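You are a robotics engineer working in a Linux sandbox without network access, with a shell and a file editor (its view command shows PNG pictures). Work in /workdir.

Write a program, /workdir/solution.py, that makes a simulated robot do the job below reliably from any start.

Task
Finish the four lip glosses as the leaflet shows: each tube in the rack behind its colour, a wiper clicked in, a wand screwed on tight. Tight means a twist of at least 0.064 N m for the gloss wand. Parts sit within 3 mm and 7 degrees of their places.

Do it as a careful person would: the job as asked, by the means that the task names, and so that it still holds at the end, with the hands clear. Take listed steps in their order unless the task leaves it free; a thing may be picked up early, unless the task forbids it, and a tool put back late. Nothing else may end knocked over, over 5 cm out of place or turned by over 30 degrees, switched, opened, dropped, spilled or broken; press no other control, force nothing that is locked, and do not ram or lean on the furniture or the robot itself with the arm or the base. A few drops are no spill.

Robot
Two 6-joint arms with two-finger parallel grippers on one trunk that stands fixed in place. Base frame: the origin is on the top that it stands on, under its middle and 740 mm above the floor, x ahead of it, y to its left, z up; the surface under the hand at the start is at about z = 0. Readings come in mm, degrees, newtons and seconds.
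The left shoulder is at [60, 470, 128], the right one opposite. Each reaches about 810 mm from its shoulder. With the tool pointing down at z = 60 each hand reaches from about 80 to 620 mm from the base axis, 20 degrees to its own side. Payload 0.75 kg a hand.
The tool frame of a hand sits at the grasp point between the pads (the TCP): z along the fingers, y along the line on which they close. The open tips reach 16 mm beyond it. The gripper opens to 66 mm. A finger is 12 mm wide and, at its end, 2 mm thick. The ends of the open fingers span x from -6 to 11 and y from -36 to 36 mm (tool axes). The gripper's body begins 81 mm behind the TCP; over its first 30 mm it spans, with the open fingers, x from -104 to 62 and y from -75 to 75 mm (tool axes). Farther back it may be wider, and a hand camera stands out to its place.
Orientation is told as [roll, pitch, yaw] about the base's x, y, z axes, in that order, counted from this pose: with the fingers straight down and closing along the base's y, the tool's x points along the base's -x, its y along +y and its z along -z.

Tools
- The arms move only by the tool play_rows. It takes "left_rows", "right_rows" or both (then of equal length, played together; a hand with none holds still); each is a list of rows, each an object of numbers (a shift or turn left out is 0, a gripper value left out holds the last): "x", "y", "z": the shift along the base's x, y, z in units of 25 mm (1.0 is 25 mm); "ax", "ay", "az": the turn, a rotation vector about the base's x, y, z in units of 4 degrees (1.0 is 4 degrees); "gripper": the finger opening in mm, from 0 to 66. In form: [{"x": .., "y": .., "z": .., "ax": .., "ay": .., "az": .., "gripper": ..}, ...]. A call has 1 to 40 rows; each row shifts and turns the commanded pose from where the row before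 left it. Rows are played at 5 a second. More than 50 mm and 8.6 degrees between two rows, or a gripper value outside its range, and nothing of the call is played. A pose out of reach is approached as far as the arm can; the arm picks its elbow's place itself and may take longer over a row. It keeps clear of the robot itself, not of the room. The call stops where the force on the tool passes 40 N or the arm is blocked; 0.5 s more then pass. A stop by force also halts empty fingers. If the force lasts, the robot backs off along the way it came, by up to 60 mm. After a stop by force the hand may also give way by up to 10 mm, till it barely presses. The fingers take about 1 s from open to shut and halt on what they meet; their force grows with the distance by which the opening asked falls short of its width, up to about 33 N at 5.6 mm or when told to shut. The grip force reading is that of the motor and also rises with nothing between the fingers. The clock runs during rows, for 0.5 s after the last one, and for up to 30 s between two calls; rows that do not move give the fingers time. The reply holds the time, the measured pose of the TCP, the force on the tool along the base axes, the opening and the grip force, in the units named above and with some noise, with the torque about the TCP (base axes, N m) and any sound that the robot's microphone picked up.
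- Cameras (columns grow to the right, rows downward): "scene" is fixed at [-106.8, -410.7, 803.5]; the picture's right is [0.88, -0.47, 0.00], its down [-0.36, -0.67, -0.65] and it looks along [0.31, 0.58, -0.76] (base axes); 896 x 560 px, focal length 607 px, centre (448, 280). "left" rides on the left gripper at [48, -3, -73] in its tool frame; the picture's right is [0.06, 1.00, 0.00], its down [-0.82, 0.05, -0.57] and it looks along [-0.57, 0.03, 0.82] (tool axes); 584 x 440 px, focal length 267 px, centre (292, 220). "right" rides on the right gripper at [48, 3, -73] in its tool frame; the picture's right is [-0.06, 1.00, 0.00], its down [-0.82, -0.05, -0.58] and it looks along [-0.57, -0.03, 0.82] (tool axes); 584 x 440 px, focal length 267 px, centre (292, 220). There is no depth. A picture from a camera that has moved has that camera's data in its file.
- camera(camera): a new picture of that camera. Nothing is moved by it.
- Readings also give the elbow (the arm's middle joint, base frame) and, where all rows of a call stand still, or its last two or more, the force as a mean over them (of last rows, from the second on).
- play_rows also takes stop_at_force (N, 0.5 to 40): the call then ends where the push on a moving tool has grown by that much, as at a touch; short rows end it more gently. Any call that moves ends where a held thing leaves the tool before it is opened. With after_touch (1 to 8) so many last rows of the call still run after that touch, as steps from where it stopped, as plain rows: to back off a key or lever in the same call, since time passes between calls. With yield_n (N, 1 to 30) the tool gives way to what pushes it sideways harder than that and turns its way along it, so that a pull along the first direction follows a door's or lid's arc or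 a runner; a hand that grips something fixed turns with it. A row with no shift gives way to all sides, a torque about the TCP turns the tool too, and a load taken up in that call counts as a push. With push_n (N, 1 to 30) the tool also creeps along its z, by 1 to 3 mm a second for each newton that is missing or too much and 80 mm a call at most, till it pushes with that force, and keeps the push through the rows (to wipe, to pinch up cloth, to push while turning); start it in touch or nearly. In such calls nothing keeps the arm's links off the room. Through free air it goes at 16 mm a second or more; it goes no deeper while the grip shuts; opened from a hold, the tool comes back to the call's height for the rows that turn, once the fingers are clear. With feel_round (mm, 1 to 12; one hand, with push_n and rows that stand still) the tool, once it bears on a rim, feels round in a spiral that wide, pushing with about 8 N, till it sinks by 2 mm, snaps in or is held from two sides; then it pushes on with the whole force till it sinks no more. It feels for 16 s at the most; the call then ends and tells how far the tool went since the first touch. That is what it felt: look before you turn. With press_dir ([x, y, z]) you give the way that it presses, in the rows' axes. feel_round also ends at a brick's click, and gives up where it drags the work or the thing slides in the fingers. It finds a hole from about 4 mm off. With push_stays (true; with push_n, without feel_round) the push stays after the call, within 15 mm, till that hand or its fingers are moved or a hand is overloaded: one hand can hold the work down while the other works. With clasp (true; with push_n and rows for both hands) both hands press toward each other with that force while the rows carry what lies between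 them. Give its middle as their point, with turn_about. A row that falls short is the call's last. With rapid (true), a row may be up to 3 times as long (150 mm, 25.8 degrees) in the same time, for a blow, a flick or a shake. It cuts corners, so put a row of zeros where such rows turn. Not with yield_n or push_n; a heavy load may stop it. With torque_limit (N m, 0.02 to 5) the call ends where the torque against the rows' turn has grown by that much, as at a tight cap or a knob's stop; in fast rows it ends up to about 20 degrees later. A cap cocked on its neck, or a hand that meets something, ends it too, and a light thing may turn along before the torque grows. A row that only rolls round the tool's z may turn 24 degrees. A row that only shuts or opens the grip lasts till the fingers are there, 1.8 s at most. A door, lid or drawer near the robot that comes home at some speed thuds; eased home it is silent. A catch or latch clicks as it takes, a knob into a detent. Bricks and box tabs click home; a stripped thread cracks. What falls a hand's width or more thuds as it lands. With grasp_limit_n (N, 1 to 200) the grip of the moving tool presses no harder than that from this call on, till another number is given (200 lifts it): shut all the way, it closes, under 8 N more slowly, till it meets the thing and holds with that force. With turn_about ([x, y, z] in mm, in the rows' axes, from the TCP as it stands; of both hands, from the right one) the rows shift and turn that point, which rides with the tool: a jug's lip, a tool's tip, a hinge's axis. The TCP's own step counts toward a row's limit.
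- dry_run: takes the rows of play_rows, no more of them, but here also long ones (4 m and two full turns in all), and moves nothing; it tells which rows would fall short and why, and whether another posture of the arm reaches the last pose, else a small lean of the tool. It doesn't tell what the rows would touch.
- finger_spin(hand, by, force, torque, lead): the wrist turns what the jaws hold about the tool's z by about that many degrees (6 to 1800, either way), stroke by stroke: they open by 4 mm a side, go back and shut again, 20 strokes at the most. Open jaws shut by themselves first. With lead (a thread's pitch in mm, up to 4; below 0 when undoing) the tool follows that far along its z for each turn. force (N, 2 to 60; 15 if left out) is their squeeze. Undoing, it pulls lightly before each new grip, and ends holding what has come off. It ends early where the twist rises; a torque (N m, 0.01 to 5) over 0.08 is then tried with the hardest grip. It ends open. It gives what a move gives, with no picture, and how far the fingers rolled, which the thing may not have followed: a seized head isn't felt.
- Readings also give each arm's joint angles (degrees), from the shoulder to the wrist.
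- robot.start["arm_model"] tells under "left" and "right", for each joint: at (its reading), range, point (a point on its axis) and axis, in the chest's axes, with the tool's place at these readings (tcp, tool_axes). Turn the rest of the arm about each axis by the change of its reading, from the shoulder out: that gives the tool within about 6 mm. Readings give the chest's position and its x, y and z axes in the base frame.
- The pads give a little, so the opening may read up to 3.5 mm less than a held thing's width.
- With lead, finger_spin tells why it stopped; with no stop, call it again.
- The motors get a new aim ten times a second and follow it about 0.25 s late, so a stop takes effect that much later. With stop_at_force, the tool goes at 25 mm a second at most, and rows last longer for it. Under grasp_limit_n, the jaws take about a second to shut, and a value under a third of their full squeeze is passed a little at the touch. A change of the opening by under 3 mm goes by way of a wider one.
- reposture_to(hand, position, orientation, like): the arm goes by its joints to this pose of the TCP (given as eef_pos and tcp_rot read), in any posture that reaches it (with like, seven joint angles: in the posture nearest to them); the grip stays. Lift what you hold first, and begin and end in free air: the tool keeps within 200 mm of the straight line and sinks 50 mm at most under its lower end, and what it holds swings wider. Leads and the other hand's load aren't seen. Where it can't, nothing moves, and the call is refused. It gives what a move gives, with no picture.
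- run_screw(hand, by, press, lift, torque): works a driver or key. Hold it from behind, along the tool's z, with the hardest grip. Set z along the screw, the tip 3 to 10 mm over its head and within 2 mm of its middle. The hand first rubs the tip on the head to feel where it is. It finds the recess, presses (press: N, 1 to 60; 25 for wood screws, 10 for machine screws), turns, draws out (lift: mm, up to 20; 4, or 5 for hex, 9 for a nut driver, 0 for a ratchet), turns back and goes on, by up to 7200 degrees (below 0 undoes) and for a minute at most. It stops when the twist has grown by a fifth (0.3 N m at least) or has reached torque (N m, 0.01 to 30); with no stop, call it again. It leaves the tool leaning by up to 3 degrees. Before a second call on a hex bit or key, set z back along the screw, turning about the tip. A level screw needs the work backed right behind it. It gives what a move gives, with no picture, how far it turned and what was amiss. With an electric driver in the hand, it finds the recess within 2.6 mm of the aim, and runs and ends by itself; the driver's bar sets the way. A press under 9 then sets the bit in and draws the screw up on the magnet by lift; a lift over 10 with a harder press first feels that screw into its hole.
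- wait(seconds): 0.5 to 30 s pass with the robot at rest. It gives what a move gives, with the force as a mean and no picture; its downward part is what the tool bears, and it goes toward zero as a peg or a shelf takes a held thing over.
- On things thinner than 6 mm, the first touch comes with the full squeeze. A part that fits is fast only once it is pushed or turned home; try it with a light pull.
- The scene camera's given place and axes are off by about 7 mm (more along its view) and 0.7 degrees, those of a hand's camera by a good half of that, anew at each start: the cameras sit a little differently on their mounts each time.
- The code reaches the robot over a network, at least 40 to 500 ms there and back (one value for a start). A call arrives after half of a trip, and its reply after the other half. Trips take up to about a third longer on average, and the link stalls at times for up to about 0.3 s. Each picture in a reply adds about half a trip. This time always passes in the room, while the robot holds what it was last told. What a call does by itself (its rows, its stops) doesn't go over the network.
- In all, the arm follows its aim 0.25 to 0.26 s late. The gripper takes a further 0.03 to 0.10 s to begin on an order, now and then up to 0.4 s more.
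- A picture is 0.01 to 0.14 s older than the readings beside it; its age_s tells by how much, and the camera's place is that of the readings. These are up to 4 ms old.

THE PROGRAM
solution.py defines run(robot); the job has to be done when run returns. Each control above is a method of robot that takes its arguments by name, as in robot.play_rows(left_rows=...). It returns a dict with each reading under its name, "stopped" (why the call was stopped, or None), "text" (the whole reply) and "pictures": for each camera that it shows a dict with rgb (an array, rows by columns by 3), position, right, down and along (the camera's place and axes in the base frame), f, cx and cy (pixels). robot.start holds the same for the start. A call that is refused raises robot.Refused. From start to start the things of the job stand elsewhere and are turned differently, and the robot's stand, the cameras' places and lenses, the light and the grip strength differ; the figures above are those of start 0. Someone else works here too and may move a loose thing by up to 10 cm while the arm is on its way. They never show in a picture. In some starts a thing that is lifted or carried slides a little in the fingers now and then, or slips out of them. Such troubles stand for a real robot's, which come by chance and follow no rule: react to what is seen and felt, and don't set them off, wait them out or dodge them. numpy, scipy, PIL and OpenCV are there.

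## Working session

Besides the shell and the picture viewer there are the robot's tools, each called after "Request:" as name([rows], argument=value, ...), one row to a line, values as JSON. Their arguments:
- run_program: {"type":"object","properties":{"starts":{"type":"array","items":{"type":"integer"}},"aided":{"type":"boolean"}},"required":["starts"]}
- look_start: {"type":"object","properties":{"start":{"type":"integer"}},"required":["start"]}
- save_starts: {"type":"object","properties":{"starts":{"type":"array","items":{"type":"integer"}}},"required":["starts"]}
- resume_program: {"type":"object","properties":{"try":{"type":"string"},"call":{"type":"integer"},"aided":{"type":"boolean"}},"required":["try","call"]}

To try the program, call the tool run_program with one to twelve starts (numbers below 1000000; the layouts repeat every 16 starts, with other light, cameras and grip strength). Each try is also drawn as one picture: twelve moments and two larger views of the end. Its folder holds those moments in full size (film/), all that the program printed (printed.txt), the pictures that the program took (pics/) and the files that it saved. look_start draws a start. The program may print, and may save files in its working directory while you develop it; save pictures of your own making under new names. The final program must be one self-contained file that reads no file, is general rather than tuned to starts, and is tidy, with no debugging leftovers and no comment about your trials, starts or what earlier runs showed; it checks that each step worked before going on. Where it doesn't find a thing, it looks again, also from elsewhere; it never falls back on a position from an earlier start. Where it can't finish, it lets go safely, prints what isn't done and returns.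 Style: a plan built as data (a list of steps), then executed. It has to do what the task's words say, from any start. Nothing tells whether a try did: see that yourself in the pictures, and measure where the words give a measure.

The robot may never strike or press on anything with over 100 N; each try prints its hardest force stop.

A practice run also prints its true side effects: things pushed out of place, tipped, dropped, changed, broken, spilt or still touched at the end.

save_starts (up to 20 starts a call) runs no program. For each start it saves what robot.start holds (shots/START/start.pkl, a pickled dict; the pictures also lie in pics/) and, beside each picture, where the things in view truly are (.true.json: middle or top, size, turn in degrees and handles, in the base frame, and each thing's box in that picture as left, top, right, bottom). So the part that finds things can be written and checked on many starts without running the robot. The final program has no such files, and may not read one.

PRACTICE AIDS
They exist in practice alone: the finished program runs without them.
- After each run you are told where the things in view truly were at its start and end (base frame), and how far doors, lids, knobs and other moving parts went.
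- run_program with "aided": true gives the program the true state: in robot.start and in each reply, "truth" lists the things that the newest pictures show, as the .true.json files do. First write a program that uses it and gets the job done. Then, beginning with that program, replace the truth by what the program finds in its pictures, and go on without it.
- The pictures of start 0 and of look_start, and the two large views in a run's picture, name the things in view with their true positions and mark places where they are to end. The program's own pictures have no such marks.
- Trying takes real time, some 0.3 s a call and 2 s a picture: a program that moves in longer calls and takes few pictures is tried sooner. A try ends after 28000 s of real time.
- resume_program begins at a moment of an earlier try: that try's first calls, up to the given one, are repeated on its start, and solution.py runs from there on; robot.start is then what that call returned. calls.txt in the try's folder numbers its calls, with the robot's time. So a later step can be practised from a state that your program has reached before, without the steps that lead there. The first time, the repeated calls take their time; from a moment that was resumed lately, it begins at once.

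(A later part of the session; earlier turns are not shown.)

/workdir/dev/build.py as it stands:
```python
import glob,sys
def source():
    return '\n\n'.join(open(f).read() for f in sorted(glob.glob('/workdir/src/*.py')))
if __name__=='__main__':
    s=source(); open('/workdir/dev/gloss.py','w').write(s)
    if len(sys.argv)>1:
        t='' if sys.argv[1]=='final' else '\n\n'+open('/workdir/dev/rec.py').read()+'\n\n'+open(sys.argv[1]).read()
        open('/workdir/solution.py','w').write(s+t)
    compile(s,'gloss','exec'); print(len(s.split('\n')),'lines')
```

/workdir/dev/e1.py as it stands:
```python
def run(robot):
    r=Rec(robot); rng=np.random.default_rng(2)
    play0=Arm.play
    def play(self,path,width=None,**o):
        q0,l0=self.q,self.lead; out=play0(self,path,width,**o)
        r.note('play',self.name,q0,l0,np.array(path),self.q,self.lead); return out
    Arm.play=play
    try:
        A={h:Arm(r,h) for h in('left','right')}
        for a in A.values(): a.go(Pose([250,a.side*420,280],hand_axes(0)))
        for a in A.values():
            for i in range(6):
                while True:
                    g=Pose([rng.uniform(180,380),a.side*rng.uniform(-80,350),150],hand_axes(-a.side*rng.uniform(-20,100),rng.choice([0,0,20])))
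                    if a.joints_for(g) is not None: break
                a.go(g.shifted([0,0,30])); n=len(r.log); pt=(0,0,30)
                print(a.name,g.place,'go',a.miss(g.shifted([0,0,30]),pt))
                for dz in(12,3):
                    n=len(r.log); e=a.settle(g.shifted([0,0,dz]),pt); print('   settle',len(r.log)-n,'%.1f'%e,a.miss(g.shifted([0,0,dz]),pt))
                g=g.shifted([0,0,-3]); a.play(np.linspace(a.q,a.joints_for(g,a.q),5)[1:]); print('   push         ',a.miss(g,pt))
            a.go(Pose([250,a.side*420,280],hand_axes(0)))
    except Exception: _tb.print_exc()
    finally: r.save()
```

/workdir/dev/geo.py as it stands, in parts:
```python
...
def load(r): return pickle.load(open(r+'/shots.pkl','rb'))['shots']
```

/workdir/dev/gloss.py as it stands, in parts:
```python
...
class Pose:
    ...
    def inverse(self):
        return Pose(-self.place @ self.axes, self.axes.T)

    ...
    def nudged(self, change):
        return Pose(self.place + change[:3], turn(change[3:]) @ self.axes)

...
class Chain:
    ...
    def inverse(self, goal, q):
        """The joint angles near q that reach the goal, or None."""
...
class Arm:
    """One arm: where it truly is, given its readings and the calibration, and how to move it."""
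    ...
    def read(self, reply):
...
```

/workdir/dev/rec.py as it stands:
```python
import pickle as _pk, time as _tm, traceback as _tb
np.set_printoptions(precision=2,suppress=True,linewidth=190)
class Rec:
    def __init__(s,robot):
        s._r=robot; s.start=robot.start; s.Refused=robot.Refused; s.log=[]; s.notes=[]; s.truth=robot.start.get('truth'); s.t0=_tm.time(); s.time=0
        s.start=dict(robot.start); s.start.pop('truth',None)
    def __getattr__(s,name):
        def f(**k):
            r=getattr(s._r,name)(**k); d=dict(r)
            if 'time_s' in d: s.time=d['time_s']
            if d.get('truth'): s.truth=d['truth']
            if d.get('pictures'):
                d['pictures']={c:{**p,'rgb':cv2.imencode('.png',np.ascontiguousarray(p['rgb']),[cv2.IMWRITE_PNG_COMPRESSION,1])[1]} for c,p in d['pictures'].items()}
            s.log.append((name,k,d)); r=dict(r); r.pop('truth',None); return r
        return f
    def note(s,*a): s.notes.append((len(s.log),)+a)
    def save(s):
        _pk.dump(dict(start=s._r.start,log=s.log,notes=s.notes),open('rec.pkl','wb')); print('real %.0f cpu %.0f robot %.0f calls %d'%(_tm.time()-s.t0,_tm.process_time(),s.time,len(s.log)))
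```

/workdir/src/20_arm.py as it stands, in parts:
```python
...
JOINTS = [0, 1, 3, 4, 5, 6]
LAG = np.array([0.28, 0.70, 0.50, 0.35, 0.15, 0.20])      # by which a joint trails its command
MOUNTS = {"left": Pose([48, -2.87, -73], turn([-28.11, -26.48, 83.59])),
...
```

```bash
cd /workdir/dev; cat > t6.py <<'E'
from gloss import *
import pickle,sys
D=pickle.load(open(sys.argv[1]+'/rec.pkl','rb'))
class R: start=D['start']
f=lambda v:' '.join('%5.2f'%x if abs(x)>.045 else '    .' for x in v)
A={h:Arm(R,h) for h in('left','right')}
cmd={h:A[h].reading for h in A}; out=[]
for name,k,rep in D['log']:
    if name!='play_rows': continue
    h='left' if 'left_rows' in k else 'right'; a=A[h]; q0=a.q; c0=a.chain.inverse(cmd[h],a.q)
    for r in k[h+'_rows']: cmd[h]=cmd[h].nudged(np.array([r.get(x,0) for x in("x", "y", "z", "ax", "ay", "az")])*[25,25,25,4,4,4])
    a.read(rep); c1=a.chain.inverse(cmd[h],a.q)
    if c1 is None or c0 is None: continue
    if abs(a.q-q0).max()>10: out.append('BIG %s %s'%(h,a.q.round())+' '*62+'lead '+f(c1-a.q))
    else: out.append('%d cmd '%len(k[h+'_rows'])+f(c1-c0)+' | got '+f(a.q-q0)+' | lead '+f(c1-a.q))
print('\n'.join(out[int(sys.argv[2]):int(sys.argv[3])]))
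E
python t6.py ../runs/010_start3 16 88
```

```text
5 cmd     .  1.55  0.41     . -0.45 -0.23 | got     .  0.56  0.75  0.21 -0.76 -0.47 | lead  0.43  0.21  0.72 -1.15 -1.06  0.57
BIG left [ 46.  -3. 102.  -1.  81.  43.]                                                              lead     . -0.35  0.70 -0.22 -0.28  0.79
5 cmd -0.91  2.10  3.81  1.43 -4.62 -1.25 | got -1.23  0.79  4.43  1.33 -4.67 -0.63 | lead  0.30  0.96  0.09 -0.12 -0.23  0.17
2 cmd  0.88 -1.52 -1.55  0.08  0.34 -0.25 | got  0.19 -0.60 -0.64  0.20  0.26 -0.35 | lead  0.99     . -0.82 -0.24 -0.16  0.28
2 cmd  0.11  1.89  1.06 -0.67 -0.28  0.48 | got  0.26  1.22 -0.06 -0.49 -0.20  0.07 | lead  0.84  0.71  0.29 -0.42 -0.24  0.69
2 cmd -0.54 -2.16  0.16  1.07     .  0.06 | got     . -1.16  0.07  0.57 -0.08     . | lead  0.29 -0.29  0.38  0.08 -0.12  0.77
2 cmd -0.15  1.81  0.07 -0.85  0.25     . | got     .  0.77     . -0.49  0.16  0.33 | lead  0.13  0.76  0.42 -0.29     .  0.48
2 cmd  0.12 -1.72 -0.20  0.77     . -0.46 | got -0.08 -0.72  0.08  0.59  0.38 -0.11 | lead  0.33 -0.25  0.14 -0.11 -0.43  0.14
2 cmd -0.28  1.75 -0.76 -0.98 -0.46 -0.21 | got  0.10  0.58     . -0.85 -1.00  0.09 | lead     .  0.93 -0.58 -0.25  0.12 -0.16
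2 cmd -0.17 -1.63  0.21  1.26  0.82 -0.25 | got -0.06 -0.68     .  1.07  1.09 -0.30 | lead -0.16     . -0.37 -0.05 -0.15 -0.11
4 cmd -0.12  2.30  2.04 -1.21 -2.55  0.11 | got -0.26  1.19  1.42 -0.96 -2.30  0.07 | lead     .  1.09  0.25 -0.29 -0.39 -0.07
2 cmd  0.56 -1.73 -1.10  1.16  0.32 -0.08 | got     . -0.59 -0.21  0.62  0.12 -0.32 | lead  0.51 -0.05 -0.65  0.24 -0.19  0.17
2 cmd -0.12  1.75  0.08 -0.13  0.14  0.55 | got     .  0.51     .  0.05     .  0.16 | lead  0.41  1.19 -0.56  0.06     .  0.55
2 cmd     . -0.28 -0.39     .  0.31 -0.07 | got     .     .     .     .  0.18     . | lead  0.39  0.90 -0.91  0.07  0.09  0.48
2 cmd     .     . -0.16     .  0.13     . | got     .  0.05 -0.25 -0.08  0.27  0.06 | lead  0.34  0.86 -0.82  0.15 -0.05  0.41
5 cmd  0.24     .  2.12 -0.72 -1.82  0.07 | got  0.08     .  0.87 -0.33 -1.52  0.27 | lead  0.50  0.87  0.43 -0.24 -0.34  0.21
BIG left [73. 19. 74.  1. 88. 15.]                                                              lead  0.46  0.38 -0.40 -0.59 -0.41 -0.31
4 cmd  0.06 -2.03  4.55 -0.79 -4.24 -0.39 | got     . -0.65  3.70 -0.40 -4.18 -0.65 | lead  0.56 -1.01  0.45 -0.99 -0.48     .
2 cmd -0.11 -0.11     . -0.21  0.07  0.53 | got     . -0.27  0.21 -0.34 -0.06     . | lead  0.41 -0.86  0.28 -0.86 -0.35  0.51
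2 cmd     .  0.13     .  0.14 -0.25  0.21 | got     .     .     .     . -0.33     . | lead  0.41 -0.71  0.22 -0.74 -0.27  0.72
2 cmd     .     .     .     .  0.48  0.20 | got     .     .  0.05 -0.15  0.23  0.33 | lead  0.40 -0.67  0.16 -0.57     .  0.60
2 cmd     .     .     .  0.57 -0.37 -0.50 | got     .     .     .  0.73     . -0.10 | lead  0.42 -0.64  0.16 -0.74 -0.43  0.20
2 cmd     .     .  0.40 -1.23 -0.28     . | got     .  0.06  0.16 -0.95 -0.29 -0.30 | lead  0.43 -0.70  0.39 -1.01 -0.41  0.46
2 cmd     . -0.39 -0.15  1.12 -0.07  0.67 | got     . -0.31  0.28  0.83 -0.38  0.22 | lead  0.41 -0.79     . -0.73 -0.10  0.91
2 cmd     .  0.28     . -1.14  0.05  0.06 | got     . -0.06  0.09 -0.95 -0.10  0.22 | lead  0.40 -0.45 -0.11 -0.91  0.05  0.75
3 cmd  0.20  1.95  0.99  1.13 -0.65 -0.34 | got     .  0.96  0.63  0.76 -0.23     . | lead  0.62  0.54  0.25 -0.54 -0.37  0.42
2 cmd  0.06 -1.44 -1.22 -1.06 -0.27 -0.09 | got  0.05 -0.65     . -0.81 -0.53  0.06 | lead  0.63 -0.25 -1.01 -0.79 -0.11  0.27
2 cmd -0.11  1.99 -0.28  1.18  0.59 -0.16 | got     .  0.79 -0.08  0.86  0.21 -0.12 | lead  0.52  0.96 -1.22 -0.47  0.27  0.23
2 cmd     . -1.59 -0.18 -1.10  0.05     . | got     .     . -0.66 -0.71  0.28     . | lead  0.49 -0.67 -0.73 -0.86     .  0.17
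2 cmd     .  0.28  0.20  0.98  0.56  0.08 | got     .     . -0.08  0.81  0.38     . | lead  0.48 -0.41 -0.46 -0.69  0.22  0.24
2 cmd     .     .  0.91 -1.24 -0.45     . | got     . -0.09  0.25 -1.00     .     . | lead  0.44 -0.31  0.20 -0.93 -0.22  0.29
2 cmd     .     . -0.13  1.07 -0.22  0.36 | got     .     .  0.30  0.63 -0.67     . | lead  0.47 -0.31 -0.23 -0.50  0.24  0.65
2 cmd     . -0.53     . -0.91  0.40     . | got     . -0.11 -0.07 -0.54  0.94     . | lead  0.46 -0.72 -0.16 -0.88 -0.30  0.70
5 cmd -0.06  1.50  1.42  1.11 -2.22 -0.06 | got     .  0.40  1.47  1.03 -2.75     . | lead  0.41  0.37 -0.21 -0.79  0.23  0.61
BIG left [67.  7. 90. -0. 83.  7.]                                                              lead  0.35 -0.45  0.19 -1.03 -0.11  0.36
6 cmd  0.79  2.49  3.20  1.07 -4.14  0.20 | got  0.28  1.14  3.26  0.75 -4.09 -0.14 | lead  0.85  0.90  0.13 -0.72 -0.16  0.70
2 cmd -0.07 -0.27 -0.19 -1.15  0.49  0.36 | got     .  0.08  0.10 -1.02  0.66  0.19 | lead  0.78  0.55 -0.16 -0.85 -0.33  0.87
2 cmd -0.47 -1.16 -0.82  1.30 -0.76  0.06 | got     . -0.05 -0.63  1.37 -0.60  0.05 | lead  0.30 -0.56 -0.35 -0.92 -0.49  0.88
2 cmd     . -0.07  1.52 -1.42  0.46 -0.08 | got     . -0.19  0.63 -1.22  0.43     . | lead  0.28 -0.44  0.54 -1.12 -0.46  0.78
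2 cmd  0.11  0.16 -0.21  1.13 -0.72     . | got     .     .  0.08  0.73 -0.74 -0.05 | lead  0.40 -0.25  0.26 -0.72 -0.43  0.84
2 cmd -0.28     .     . -0.13  0.53 -0.52 | got     .     .     . -0.06  0.32 -0.10 | lead  0.13 -0.23  0.26 -0.79 -0.22  0.41
2 cmd -0.11     .     . -0.07 -0.40  0.09 | got -0.21     . -0.06  0.10     . -0.13 | lead  0.23 -0.26  0.32 -0.96 -0.64  0.63
3 cmd  0.66  1.59  1.36 -0.75 -1.48  0.46 | got  0.10  0.78  0.96 -0.67 -1.36  0.23 | lead  0.79  0.54  0.72 -1.04 -0.76  0.85
2 cmd  0.12 -1.70  0.19  1.07 -0.15 -0.06 | got  0.05 -0.20  0.11  0.81     .  0.08 | lead  0.86 -0.96  0.81 -0.79 -0.89  0.71
2 cmd -0.12 -0.05 -0.18 -1.04  0.05 -0.40 | got     . -0.33     . -0.70 -0.26 -0.06 | lead  0.75 -0.69  0.66 -1.12 -0.58  0.37
2 cmd  0.16  1.63  0.26  0.99  0.15  0.05 | got     .  0.51  0.10  0.51  0.14     . | lead  0.87  0.43  0.81 -0.64 -0.57  0.40
2 cmd -0.10 -1.68 -0.18 -0.91 -0.07 -0.10 | got     . -0.64  0.09 -0.70 -0.08 -0.14 | lead  0.76 -0.61  0.54 -0.86 -0.57  0.44
2 cmd  0.13  1.76 -0.81  1.17  0.08  0.42 | got     .  0.53     .  1.16 -0.35  0.07 | lead  0.87  0.62 -0.24 -0.84 -0.14  0.78
2 cmd -0.10 -1.59     . -1.41  0.42     . | got     . -0.15 -0.30 -1.17  1.00 -0.07 | lead  0.79 -0.81     . -1.09 -0.73  0.90
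2 cmd  0.12     .  1.23  1.17 -0.88  0.12 | got     . -0.39  0.60  1.03 -1.04     . | lead  0.90 -0.44  0.66 -0.94 -0.56  1.03
5 cmd -0.11  2.03  0.47 -1.24 -0.62  0.13 | got     .  0.92  0.69 -0.91 -0.68  0.12 | lead  0.78  0.68  0.44 -1.27 -0.50  1.04
BIG left [ 44. -10. 112.  18.  67. -57.]                                                              lead  0.65 -0.99  1.53 -1.11 -2.43  0.63
5 cmd  1.09  2.50  3.16 -1.58 -4.51 -0.62 | got  0.31  1.66  3.36 -0.99 -4.62 -1.21 | lead  1.42 -0.15  1.34 -1.71 -2.31  1.21
2 cmd  0.27 -2.02 -1.16  0.71  0.42  0.93 | got  0.66 -1.08 -0.24  0.20  0.14  0.98 | lead  1.03 -1.09  0.42 -1.19 -2.03  1.17
2 cmd -1.02  1.84  0.99 -0.63 -0.05 -0.94 | got -0.48  0.82  0.27 -0.31     . -0.50 | lead  0.48 -0.07  1.13 -1.52 -2.05  0.73
2 cmd  0.62 -1.77 -0.99  0.88     .  0.10 | got     . -0.89  0.05  0.71 -0.27 -0.34 | lead  1.14 -0.96  0.09 -1.35 -1.75  1.16
2 cmd  0.06  1.91 -0.24 -1.16  0.34  0.31 | got  0.23  1.03 -0.41 -1.23  0.56  0.24 | lead  0.97 -0.08  0.27 -1.28 -1.97  1.22
2 cmd -0.51 -1.93  1.16  1.40 -0.56  0.16 | got -0.10 -1.18  0.05  1.27 -0.08     . | lead  0.56 -0.83  1.38 -1.16 -2.46  1.39
2 cmd -0.07  2.08  0.11 -1.21 -0.15  0.09 | got -0.12  1.23  0.35 -0.64 -0.50     . | lead  0.61     .  1.13 -1.74 -2.10  1.44
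2 cmd  0.57 -1.97 -1.21  0.77  0.60  0.06 | got  0.20 -0.88 -0.43  0.22  0.54  0.25 | lead  0.98 -1.07  0.35 -1.19 -2.05  1.24
4 cmd -0.57  2.25  2.43  0.35 -2.21 -0.99 | got     .  1.12  1.75  0.52 -2.31 -0.67 | lead  0.44  0.06  1.04 -1.36 -1.95  0.92
2 cmd -0.10 -1.70 -1.24 -1.05  0.67 -0.17 | got -0.06 -0.57 -0.56 -0.99  0.71 -0.11 | lead  0.39 -1.06  0.36 -1.42 -1.99  0.86
2 cmd     .  1.69  1.24  1.38 -0.58     . | got -0.30  0.37  0.70  1.35 -0.51 -0.30 | lead  0.65  0.25  0.90 -1.39 -2.07  1.13
2 cmd -0.07 -1.73 -0.16 -0.15 -0.26 -0.71 | got     . -0.57     . -0.17  0.11 -0.46 | lead  0.54 -0.90  0.78 -1.37 -2.43  0.88
2 cmd  0.12  0.30  0.44 -0.18 -0.69  0.66 | got -0.05 -0.07  0.05  0.05 -0.69 -0.07 | lead  0.72 -0.54  1.17 -1.60 -2.43  1.61
2 cmd     .     .  0.35  0.29 -0.14  0.15 | got  0.05     .     .  0.12     .  0.36 | lead  0.67 -0.52  1.49 -1.43 -2.55  1.39
2 cmd     .     .  0.37 -0.77 -0.18 -0.53 | got     . -0.06  0.49 -0.49 -0.25 -0.09 | lead  0.70 -0.46  1.38 -1.72 -2.49  0.95
2 cmd     .     . -0.21  1.18 -0.18 -0.15 | got     . -0.05     .  0.41 -0.34 -0.11 | lead  0.71 -0.41  1.16 -0.95 -2.34  0.91
5 cmd  0.64  1.97 -0.92 -1.10  0.58  0.59 | got  0.33  1.45 -0.09 -0.74  0.21  0.13 | lead  1.02  0.11  0.32 -1.31 -1.96  1.36
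BIG left [ 74.  23.  70. -18.  76.  55.]                                                              lead  0.13  0.26 -0.63  0.12  0.20  0.33
4 cmd -1.23 -2.93  5.84  2.27 -5.44  0.40 | got -0.66 -1.77  5.36  1.99 -5.54  0.47 | lead -0.44 -0.90 -0.15  0.39  0.30  0.26
2 cmd  0.11 -0.05 -0.20 -1.19 -0.22     . | got -0.12 -0.37  0.19 -0.65 -0.68  0.05 | lead -0.21 -0.57 -0.55 -0.15  0.76  0.23
```

```bash
cd /workdir/src; sed -i 's/^LAG = np.array(\[0.28, 0.70, 0.50, 0.35, 0.15, 0.20\]) /LAG = np.array([0.24, 0.44, 0.36, 0.12, 0.04, 0.14]) /' 20_arm.py; grep -n "^LAG" 20_arm.py; cd ../dev; sed -i 's/for i in range(6):/for i in range(5):/' e1.py; python - <<'E'
s=open('/workdir/dev/e1.py').read()
s=s.replace("    finally: r.save()","    finally:\n        print('.\\n'*1000); r.save()")
open('/workdir/dev/e1.py','w').write(s)
E
sed -i "s/print('.\\\\n'\*1000); //" e1.py; python build.py e1.py
```

```text
4:LAG = np.array([0.24, 0.44, 0.36, 0.12, 0.04, 0.14])      # by which a joint trails its command
325 lines
```

Request:
run_program(starts=[3,8], aided=true)

```text
start 3: the program ran to its end; ended at 201 s after 127 calls; force stops 0; side effects: none; picture: runs/011_start3/film.png
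truly, at the start (base frame, mm): filling rack middle [297.0, 11.0, 14.0], turned 56.0 degrees; pink gloss tube middle [329.0, 247.0, 35.0], turned -94.0 degrees; orange gloss tube middle [337.0, 355.0, 35.0], turned -94.0 degrees; red gloss tube middle [325.0, 193.0, 35.0], turned -94.0 degrees; purple gloss tube middle [333.0, 301.0, 35.0], turned -94.0 degrees; gloss wand middle [275.0, -164.0, 52.0], turned 90.0 degrees; white wiper middle [233.0, 309.0, 21.0], turned 86.0 degrees; gloss wand middle [275.0, -218.0, 52.0], turned 90.0 degrees; white wiper middle [229.0, 255.0, 21.0], turned 86.0 degrees; gloss wand middle [275.0, -272.0, 52.0], turned 90.0 degrees; white wiper middle [225.0, 201.0, 21.0], turned 86.0 degrees; gloss wand middle [322.0, -381.0, 12.0], turned 92.0 degrees; wand tray middle [295.0, -245.0, 28.0], turned -90.0 degrees; tube tray middle [286.0, 277.0, 11.0], turned -94.0 degrees; gloss leaflet middle [559.0, 17.0, 133.0], turned -90.0 degrees
truly, at the end (base frame, mm): filling rack middle [297.0, 11.0, 14.0], turned 56.0 degrees; pink gloss tube middle [329.0, 247.0, 35.0], turned -94.0 degrees; orange gloss tube middle [337.0, 355.0, 35.0], turned -94.0 degrees; red gloss tube middle [325.0, 193.0, 35.0], turned -94.0 degrees; purple gloss tube middle [333.0, 301.0, 35.0], turned -94.0 degrees; gloss wand middle [275.0, -164.0, 52.0], turned 90.0 degrees; white wiper middle [233.0, 309.0, 21.0], turned 86.0 degrees; gloss wand middle [275.0, -218.0, 52.0], turned 90.0 degrees; white wiper middle [229.0, 255.0, 21.0], turned 86.0 degrees; gloss wand middle [275.0, -272.0, 52.0], turned 90.0 degrees; white wiper middle [225.0, 201.0, 21.0], turned 86.0 degrees; gloss wand middle [322.0, -381.0, 12.0], turned 92.0 degrees; tube tray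 middle [286.0, 277.0, 11.0], turned -94.0 degrees; wand tray middle [295.0, -245.0, 28.0], turned -90.0 degrees
left [232.32  48.35 150.  ] go [-0.33 -1.98  7.99 -0.63 -0.86 -0.21]
   settle 3 0.9 [ 0.41  0.11  0.5  -0.45  0.21 -0.01]
   settle 6 0.9 [ 0.05  0.45 -0.6   0.77 -0.24 -0.1 ]
   push          [-2.34 -1.63 -3.1   0.03  0.31 -0.11]
left [300.02 233.28 150.  ] go [ 0.23  2.63 -4.01 -0.86  0.94  0.24]
   settle 8 1.4 [ 0.54  0.44  0.6   0.49 -0.22  0.05]
   settle 2 0.4 [-0.13  0.03  0.3  -0.1   0.1  -0.25]
   push          [ 0.47 -0.47  0.1  -0.1   0.1  -0.25]
left [191.03  38.24 150.  ] go [-0.09  0.16  3.8  -0.15 -0.91  0.  ]
   settle 8 1.9 [-0.53  0.76 -0.1   0.05  0.5  -0.49]
   settle 4 0.7 [-0.09 -0.17 -0.5  -0.02  0.22  0.21]
   push          [-1.38 -1.19  0.3  -0.24  0.2  -0.29]
left [210.01 106.03 150.  ] go [-1.64  0.79  0.1  -0.07 -0.27 -0.62]
   settle 6 0.6 [0.16 0.12 0.4  0.17 0.1  0.18]
   settle 5 0.8 [-0.12  0.36  0.2   0.43  0.25  0.08]
   push          [ 0.11 -1.97  1.9  -0.58  0.01 -0.11]
left [264.56 192.27 150.  ] go [ 1.19  3.6  -3.49  0.86 -1.4  -0.3 ]
   settle 2 0.7 [ 0.33 -0.14  0.4  -0.01 -0.09  0.14]
   settle 4 0.6 [-0.29  0.03  0.18  0.13  0.27 -0.1 ]
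   push          [-0.57 -0.08  0.65 -0.3   0.03 -0.09]
right [258.32  -0.52 150.  ] go [ 0.08  2.17  7.43  1.35 -0.33  0.12]
   settle 4 0.9 [-0.22 -0.38 -0.14 -0.25  0.12 -0.25]
   settle 8 2.1 [ 0.66 -0.46 -1.45  0.02 -0.31  0.28]
   push          [-1.94 -1.69 -2.13 -0.52  0.55 -0.09]
right [ 282.21 -303.22  150.  ] go [ 2.29  0.48 -8.3  -0.44 -1.73  0.42]
   settle 7 0.7 [ 0.35  0.05  0.18 -0.07  0.12  0.  ]
   settle 4 0.6 [ 0.04  0.3   0.1   0.08  0.27 -0.33]
   push          [ 0.68  0.23  2.53  0.08 -0.42  0.23]
right [ 364.84 -122.49  150.  ] go [ 0.15  1.79  3.5   0.54  0.18 -0.35]
   settle 8 2.3 [-1.14  0.18 -0.6  -0.62  0.54  0.15]
   settle 5 0.8 [-0.01  0.42  0.1   0.4  -0.09 -0.05]
   push          [-0.   -0.57 -0.5   0.04  0.09 -0.05]
right [201.44  35.05 150.  ] go [-0.48 -1.4   5.99  1.24  0.8  -0.36]
   settle 3 0.6 [ 0.27 -0.1  -0.2  -0.47 -0.43  0.33]
   settle 8 1.1 [ 0.45 -0.35  0.4  -0.18 -0.21  0.13]
   push          [-0.26  0.25  0.1   0.   -0.    0.13]
right [ 315.96 -285.17  150.  ] go [ 2.01 -0.43 -5.11 -0.47 -1.83 -0.31]
   settle 5 0.8 [ 0.33 -0.25  0.5   0.1   0.16 -0.3 ]
   settle 3 0.8 [-0.03  0.11  0.53 -0.04 -0.42 -0.  ]
   push          [ 2.68 -0.91  1.57  0.44 -0.05 -0.6 ]
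real 197 cpu 3 robot 201 calls 127

start 8: the program ran to its end; ended at 214 s after 137 calls; force stops 0; side effects: none; picture: runs/011_start8/film.png
truly, at the start (base frame, mm): filling rack middle [230.0, 72.0, 14.0], turned -26.0 degrees; pink gloss tube middle [333.0, 301.0, 35.0], turned -92.0 degrees; orange gloss tube middle [336.0, 409.0, 35.0], turned -92.0 degrees; red gloss tube middle [331.0, 247.0, 35.0], turned -92.0 degrees; purple gloss tube middle [335.0, 355.0, 35.0], turned -92.0 degrees; white wiper middle [237.0, 412.0, 21.0], turned 88.0 degrees; gloss wand middle [264.0, -136.0, 52.0], turned 88.0 degrees; white wiper middle [235.0, 358.0, 21.0], turned 88.0 degrees; gloss wand middle [262.0, -190.0, 52.0], turned 88.0 degrees; white wiper middle [252.0, 296.0, 11.0], turned 3.0 degrees; gloss wand middle [260.0, -244.0, 52.0], turned 88.0 degrees; white wiper middle [231.0, 251.0, 21.0], turned 88.0 degrees; gloss wand middle [257.0, -298.0, 52.0], turned 88.0 degrees; wand tray middle [281.0, -218.0, 28.0], turned -92.0 degrees; gloss leaflet middle [557.0, 57.0, 133.0], turned -94.0 degrees; tube tray middle [289.0, 330.0, 11.0], turned -92.0 degrees
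truly, at the end (base frame, mm): filling rack middle [230.0, 72.0, 14.0], turned -26.0 degrees; pink gloss tube middle [333.0, 301.0, 35.0], turned -92.0 degrees; orange gloss tube middle [336.0, 409.0, 35.0], turned -92.0 degrees; red gloss tube middle [331.0, 247.0, 35.0], turned -92.0 degrees; purple gloss tube middle [335.0, 355.0, 35.0], turned -92.0 degrees; white wiper middle [237.0, 412.0, 21.0], turned 88.0 degrees; gloss wand middle [264.0, -136.0, 52.0], turned 88.0 degrees; white wiper middle [235.0, 358.0, 21.0], turned 88.0 degrees; gloss wand middle [262.0, -190.0, 52.0], turned 88.0 degrees; white wiper middle [252.0, 296.0, 11.0], turned 3.0 degrees; gloss wand middle [260.0, -244.0, 52.0], turned 88.0 degrees; white wiper middle [231.0, 251.0, 21.0], turned 88.0 degrees; gloss wand middle [257.0, -298.0, 52.0], turned 88.0 degrees; tube tray middle [289.0, 330.0, 11.0], turned -92.0 degrees; wand tray middle [281.0, -218.0, 28.0], turned -92.0 degrees
left [232.32  48.35 150.  ] go [ 1.79 -1.53  8.49 -0.91 -0.51 -0.11]
   settle 8 3.0 [-0.15  0.64 -2.1   0.54  0.32  0.09]
   settle 2 0.9 [-0.2   0.06  0.6  -0.17 -0.14  0.09]
   push          [ 0.78 -1.78  2.9  -0.45 -0.3  -0.01]
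left [300.02 233.28 150.  ] go [ 0.07  2.58 -3.31 -1.15  1.05 -0.06]
   settle 7 0.7 [-0.19 -0.29 -0.2  -0.7   0.03 -0.25]
   settle 1 0.6 [ 0.12  0.03 -0.4  -0.1   0.    0.35]
   push          [ 0.72 -1.08 -0.8  -0.11 -0.2   0.15]
left [191.03  38.24 150.  ] go [-1.38  0.33  5.9  -0.01 -0.94 -0.5 ]
   settle 8 0.9 [ 0.17 -0.44 -0.4   0.05 -0.09  0.01]
   settle 8 3.6 [-1.3   1.22  0.9  -0.03 -0.14  0.11]
   push          [-1.35 -1.3   2.3  -0.45 -0.03  0.11]
left [210.01 106.03 150.  ] go [-0.76  0.52  1.4  -0.21 -0.24 -0.42]
   settle 8 1.5 [ 0.62 -0.45  0.4  -0.35 -0.2  -0.12]
   settle 8 1.5 [ 0.44 -0.61 -0.3  -0.09 -0.05 -0.02]
   push          [-0.86 -0.48 -1.6   0.16  0.32  0.08]
left [264.56 192.27 150.  ] go [ 0.8   0.18 -2.06  0.2  -1.06 -0.41]
   settle 1 1.0 [ 0.25 -0.43  0.06  0.2  -0.02 -0.09]
   settle 4 0.9 [-0.02 -0.43  0.    0.    0.    0.11]
   push          [-0.45  1.12 -1.92  0.11  0.08  0.17]
right [258.32  -0.52 150.  ] go [-0.87  2.41  8.57  1.02 -0.03  0.15]
   settle 8 0.7 [ 0.02 -0.12 -0.5  -0.   -0.    0.02]
   settle 6 1.0 [-0.12 -0.03  0.68 -0.04  0.09  0.02]
   push          [ 0.55 -0.51  0.28 -0.3  -0.01 -0.29]
right [ 282.21 -303.22  150.  ] go [ 2.2   0.11 -7.87 -0.79 -1.52  0.35]
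   settle 4 0.5 [-0.06  0.08  0.31 -0.45  0.24  0.3 ]
   settle 3 0.9 [-0.03 -0.11 -0.64 -0.16  0.15 -0.2 ]
   push          [ 0.65  0.72  1.02  0.07 -0.12  0.13]
right [ 364.84 -122.49  150.  ] go [-1.02 -0.61  4.9   0.54 -0.27 -0.05]
   settle 8 1.5 [ 0.57  0.49  0.2  -0.04  0.13  0.05]
   settle 8 5.9 [ 1.05  1.47  4.1   0.49 -0.58 -0.25]
   push          [-1.43  0.8  -0.8   0.18  0.13  0.15]
right [201.44  35.05 150.  ] go [-2.11  0.04  1.78  1.7   1.43 -0.05]
   settle 4 0.9 [ 0.2   0.41 -0.1  -0.08 -0.31 -0.27]
   settle 4 0.4 [-0.03 -0.21 -0.   -0.48 -0.24  0.03]
   push          [-0.33  4.42  5.3   0.71 -0.05  0.13]
right [ 315.96 -285.17  150.  ] go [  2.11  -3.19 -17.15  -1.73  -2.68  -0.83]
   settle 5 0.9 [-0.13 -0.22  0.62  0.13  0.03 -0.13]
   settle 8 0.5 [0.01 0.26 0.   0.05 0.08 0.07]
   push          [-1.73  0.6   0.06  0.13  0.58  0.04]
real 213 cpu 4 robot 214 calls 137
```

```bash
cd /workdir; ls; ls src dev runs; cat src/10_base.py; cat src/20_arm.py
```

```text
dev
pics
runs
shots
solution.py
src
start0
dev:
__pycache__
build.py
crop.py
e1.py
e2.py
e3.py
geo.py
gloss.py
kin.py
lay.py
lib0.py
rack0.py
rec.py
sheet.py
t1.py
t2.py
t3.py
t4.py
t5.py
t6.py
t7.py
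t8.py

runs:
002_start1
003_start0
004_start0
005_start3
005_start7
006_start3
006_start7
007_start3
008_start3
009_start15
010_start3
011_start3
011_start8

src:
10_base.py
20_arm.py
"""Assemble four lip glosses: tubes into the rack, wipers into the tubes, wands screwed on.

Lengths are in mm, angles in degrees, places in the robot's base frame.
"""
import itertools

import cv2
import numpy as np
from scipy.optimize import least_squares
from scipy.spatial.transform import Rotation

UP = np.array([0.0, 0.0, 1.0])
FINGERS_DOWN = np.diag([-1.0, 1.0, -1.0])


class Trouble(Exception):
    """A step did not work out; the text tells what was seen or felt."""


# ---------------------------------------------------------------- geometry

def turn(vector):
    return Rotation.from_rotvec(np.array(vector, float), degrees=True).as_matrix()


def turn_of(matrix):
    return Rotation.from_matrix(matrix).as_rotvec(degrees=True)


def about_z(angle):
    return turn([0, 0, angle])


def norm(vector):
    return np.linalg.norm(vector, axis=-1)


def unit(vector):
    return vector / (norm(vector)[..., None] + 1e-12)


def heading(vector):
    return np.degrees(np.arctan2(vector[1], vector[0]))


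def wrap(angle, period=360.0):
    return (angle + period / 2) % period - period / 2


def angle_between(a, b):
    return np.degrees(np.arccos(np.clip(unit(a) @ unit(b), -1, 1)))


def swing(a, b):
    """The shortest turn that takes the direction a to the direction b."""
    axis = np.cross(a, b)
    if norm(axis) < 1e-9:
        axis = np.cross(a, [0.6, 0.8, 0.0])
    return turn(unit(axis) * angle_between(a, b))


def at_height(point, z):
    return np.array([point[0], point[1], z], float)


def hand_axes(facing, lean=0.0):
    """Tool axes with the camera looking toward `facing` and the fingers leaning that way."""
    return about_z(facing) @ turn([0, -lean, 0]) @ FINGERS_DOWN


class Pose:
    """A place and a set of axes."""

    def __init__(self, place, axes=None):
        self.place = np.array(place, float)
        self.axes = np.eye(3) if axes is None else np.array(axes, float)

    def __matmul__(self, other):
        return Pose(self.outer(other.place), self.axes @ other.axes)

    @property
    def axis(self):
        return self.axes[:, 2]

    def inverse(self):
        return Pose(-self.place @ self.axes, self.axes.T)

    def outer(self, points):
        return np.asarray(points, float) @ self.axes.T + self.place

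    def inner(self, points):
        return (np.asarray(points, float) - self.place) @ self.axes

    def shifted(self, shift):
        return Pose(self.place + shift, self.axes)

    def nudged(self, change):
        return Pose(self.place + change[:3], turn(change[3:]) @ self.axes)

    def change_to(self, other):
        return np.r_[other.place - self.place, turn_of(other.axes @ self.axes.T)]
# ---------------------------------------------------------------- arms

JOINTS = [0, 1, 3, 4, 5, 6]
LAG = np.array([0.24, 0.44, 0.36, 0.12, 0.04, 0.14])      # by which a joint trails its command
MOUNTS = {"left": Pose([48, -2.87, -73], turn([-28.11, -26.48, 83.59])),
          "right": Pose([48, 2.87, -73], turn([-26.86, -28.55, 90.17]))}
OFFSET, SAG, BASE, LENS = slice(0, 6), slice(6, 8), slice(8, 10), slice(10, 16)
SPREAD = np.array([3, 3, 3, 3, 3, 3, 0.25, 0.25, 0.5, 0.5, 4, 4, 4, 0.4, 0.4, 0.4])
OPEN = 66.0


class Chain:
    """The kinematics of one arm."""

    def __init__(self, model, chest):
        self.rest = np.array(model["at"])[JOINTS]
        self.limits = np.array(model["range"])[JOINTS]
        self.points = np.array(model["point"])[JOINTS] + chest
        self.axes = unit(np.array(model["axis"])[JOINTS])
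        self.cross = np.cross(np.eye(3), self.axes[:, None])
        tool_axes = Rotation.from_matrix(np.array(model["tool_axes"]).T).as_matrix()
        self.tool = Pose(np.array(model["tcp"]) + chest, tool_axes)

    def forward(self, q):
        """Tool place, tool axes, joint points and joint axes, for one posture or a stack of them."""
        angles = np.radians(q - self.rest)[..., None, None]
        turns = np.eye(3) + np.sin(angles) * self.cross + (1 - np.cos(angles)) * (self.cross @ self.cross)
        frame = np.broadcast_to(np.eye(3), turns.shape[:-3] + (3, 3))
        shift, points, axes = 0.0, [], []
        for j in range(6):
            points.append(frame @ self.points[j] + shift)
            axes.append(frame @ self.axes[j])
            frame = frame @ turns[..., j, :, :]
            shift = points[-1] - frame @ self.points[j]
        return frame @ self.tool.place + shift, frame @ self.tool.axes, np.stack(points, -2), np.stack(axes, -2)

    def pose(self, q):
        return Pose(*self.forward(q)[:2])

    def jacobian(self, q, point=(0, 0, 0)):
        """The tool's pose, and how a point that rides on it shifts and turns with each joint."""
        place, frame, points, axes = self.forward(q)
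        shifts = np.radians(np.cross(axes, place + frame @ np.array(point, float) - points))
        return Pose(place, frame), np.vstack([shifts.T, axes.T])

    def inverse(self, goal, q):
        """The joint angles near q that reach the goal, or None."""
        weight = np.array([1, 1, 1, 4, 4, 4.0])
        for _ in range(40):
            pose, jacobian = self.jacobian(q)
            error, jacobian = pose.change_to(goal) * weight, jacobian * weight[:, None]
            if np.abs(error).max() < 2e-3:
                return q
            step = np.linalg.solve(jacobian.T @ jacobian + 1e-3 * np.eye(6), jacobian.T @ error)
            q = q + step / max(1, np.abs(step).max() / 25)
        return None

    def posture(self, goal):
        """The elbow-up, unflipped posture for a tool pose, or None if it is out of range."""
        length = norm(self.tool.place - self.points[4])
        wrist = goal.place - length * goal.axis
        shoulder = self.points[1]
        upper, fore = norm(self.points[2] - shoulder), norm(self.points[4] - self.points[2])
        if not 200 < norm(wrist - shoulder) < upper + fore - 3:
            return None
        sense = self.axes[0, 2]
        waist = sense * heading(wrist - shoulder)
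        roll = wrap(waist - sense * heading(np.cross(goal.axes[:, 1], UP)))
        q = self.inverse(goal, np.array([waist, 10, 70, 0, 90, roll]))
        if q is None:
            return None
        q = wrap(q)
        if q[4] < 0:
            q = wrap(q * [1, 1, 1, 1, -1, 1] + [0, 0, 0, 180, 0, 180])
        return q if np.all((q > self.limits[:, 0] + 5) & (q < self.limits[:, 1] - 5)) else None


class Arm:
    """One arm: where it truly is, given its readings and the calibration, and how to move it."""

    def __init__(self, robot, name):
        self.robot, self.name = robot, name
        self.side = 1 if name == "left" else -1
        self.chain = Chain(robot.start["arm_model"][name], np.array(robot.start["chest position"]).round())
        self.shoulder = self.chain.points[1]
        self.errors = np.zeros(len(SPREAD))
        self.lead = np.zeros(6)
        self.picture_bias = []
        self.read(robot.start)

    def read(self, reply):
        self.reply = reply
        angles = Rotation.from_euler("xyz", reply[self.name + "_tcp_rot"], degrees=True)
        self.reading = Pose(reply[self.name + "_eef_pos"], angles.as_matrix() @ FINGERS_DOWN)
        joints = np.array(reply[self.name + "_joint angles"])[JOINTS]
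        exact = self.chain.inverse(self.reading, joints)
        self.q = joints if exact is None else exact
        self.width = reply[self.name + "_width"]
        self.force = np.array(reply[self.name + "_contact_force"])

    def joint_errors(self, q, errors):
        """What the joints truly have beyond their readings: fixed offsets and a sag under weight."""
        points = self.chain.forward(q)[2]
        outward = unit((points[..., 4, :] - points[..., 1, :]) * [1, 1, 0])[..., None, :]
        levers = ((points[..., 5:6, :] - points[..., 1:3, :]) * outward).sum(-1) / 400
        sag = np.zeros(np.shape(q))
        sag[..., 1:3] = errors[SAG] * levers
        return errors[OFFSET] + sag

    def tool_at(self, q, errors):
        place, axes = self.chain.forward(q + self.joint_errors(q, errors))[:2]
        return place + np.r_[errors[BASE], 0], axes

    def mount(self, errors=None):
        return MOUNTS[self.name].nudged((self.errors if errors is None else errors)[LENS])

    def pose(self, q=None):
        return Pose(*self.tool_at(self.q if q is None else q, self.errors))

    def joints_for(self, goal, near=None):
        """The readings at which the tool is truly at the goal, or None if it is out of reach."""
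        goal = goal.shifted(-np.r_[self.errors[BASE], 0])
        if near is None:
            q = self.chain.posture(goal)
        else:
            q = self.chain.inverse(goal, near + self.errors[OFFSET])
        return None if q is None else q - self.joint_errors(q - self.errors[OFFSET], self.errors)

    def call(self, control, **arguments):
        reply = getattr(self.robot, control)(**arguments)
        self.read(reply)
        return reply

    def play(self, path, width=None, **options):
        """Lead the joints along a path of readings, each commanded ahead by its lag. Tells why it stopped."""
        start, last, lead = self.q, self.q, self.lead
        command, first, rows = self.chain.pose(start + lead), start + lead, []
        for q in path:
            lead = np.where(np.abs(q - last) > 0.02, np.sign(q - last) * LAG, np.clip(lead, -0.6 * LAG, 0.6 * LAG))
            target = self.chain.pose(q + lead)
            change = command.change_to(target)
            pieces = int(max(norm(change[:3]) / 48, norm(change[3:]) / 8.4)) + 1
            row = dict(zip(("x", "y", "z", "ax", "ay", "az"), (change / [25, 25, 25, 4, 4, 4] / pieces).tolist()))
            if width is not None:
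                row["gripper"] = float(width)
            rows += [row] * pieces
            command, last = target, q
        rows.append({"x": 0.0})
        for i in range(0, len(rows), 40):
            stopped = self.call("play_rows", **{self.name + "_rows": rows[i:i + 40]}, **options)["stopped"]
            if stopped:
                self.lead = np.zeros(6)
                return stopped
        moved = ((self.q - start) * np.sign(lead) > 0.3) & (np.abs(lead) == LAG)
        self.lead = np.where(moved, lead, np.clip(last + lead - self.q, -LAG, LAG))
        return None

    def line(self, goal, step=40.0):
        """A path that takes the tool straight to the goal, easing in and out."""
        end = self.joints_for(goal)
        if end is None:
            raise Trouble(f"the {self.name} arm does not reach {goal.place.round()}")
        start = self.pose().place
        count = int(max(norm(goal.place - start) / step, np.abs(end - self.q).max() / 7) * 1.3) + 2
        path = []
        for t in np.linspace(0, 1, count + 1)[1:]:
            share = (t + t * t * (3 - 2 * t)) / 2
            between = self.q + share * (end - self.q)
            pose = Pose(start + share * (goal.place - start), self.pose(between).axes)
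            q = self.joints_for(pose, between)
            path.append(between if q is None else q)
        return path

    def go(self, goal, step=40.0, **options):
        stopped = self.play(self.line(goal, step), **options)
        if stopped:
            raise Trouble(f"the {self.name} arm was stopped on its way: {stopped}")

    def miss(self, goal, point):
        pose = self.pose()
        return np.r_[goal.outer(point) - pose.outer(point), pose.change_to(goal)[3:]]

    def settle(self, goal, point=(0, 0, 0), across=0.5, height=0.7, angle=1.2, tries=8, **options):
        """Work a point of the tool onto its goal, by the readings. Tells what is left, in tolerances."""
        tolerance = np.array([across, height, angle])

        def left():
            miss = self.miss(goal, point)
            return (np.array([norm(miss[:2]), abs(miss[2]), norm(miss[3:])]) / tolerance).max()

        for _ in range(tries):
            if left() < 1:
                break
            exact = self.joints_for(goal, self.q)
            if exact is None:
                raise Trouble(f"the {self.name} arm does not reach {goal.place.round()}")
            step, miss = exact - self.q, self.miss(goal, point)
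            if norm(miss[:3]) < 2.5 and norm(miss[3:]) < angle:
                step = self.trim(miss, point, np.repeat(tolerance, [2, 1, 3]))
            count = int(max(norm(miss[:3]) / 6, np.abs(step).max() / 4)) + 1
            stopped = self.play(self.q + np.linspace(0, 1, count + 1)[1:, None] * step, **options)
            if stopped:
                raise Trouble(f"the {self.name} arm was stopped while settling: {stopped}")
        return left()

    def trim(self, miss, point, tolerance):
        """The joint step for a last small miss: few joints, and none turned back without need."""
        jacobian = self.chain.jacobian(self.q + self.errors[OFFSET], point)[1] / tolerance[:, None]
        wanted, best = miss / tolerance, (np.inf, None)
        for used in list(itertools.product((False, True), repeat=6))[1:]:
            used, step = np.array(used), np.zeros(6)
            step[used] = np.linalg.lstsq(jacobian[:, used], wanted, rcond=None)[0]
            scatter = (0.03 + 0.06 * np.abs(np.sign(step) * LAG - self.lead)) * used
            cost = norm(jacobian @ step - wanted) ** 2 + ((jacobian * scatter) ** 2).sum()
            if cost < best[0]:
                best = (cost, step)
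        return best[1]

    def grip(self, width, **options):
        self.call("play_rows", **{self.name + "_rows": [{"gripper": float(width)}, {"x": 0.0}]}, **options)
        return self.width
```

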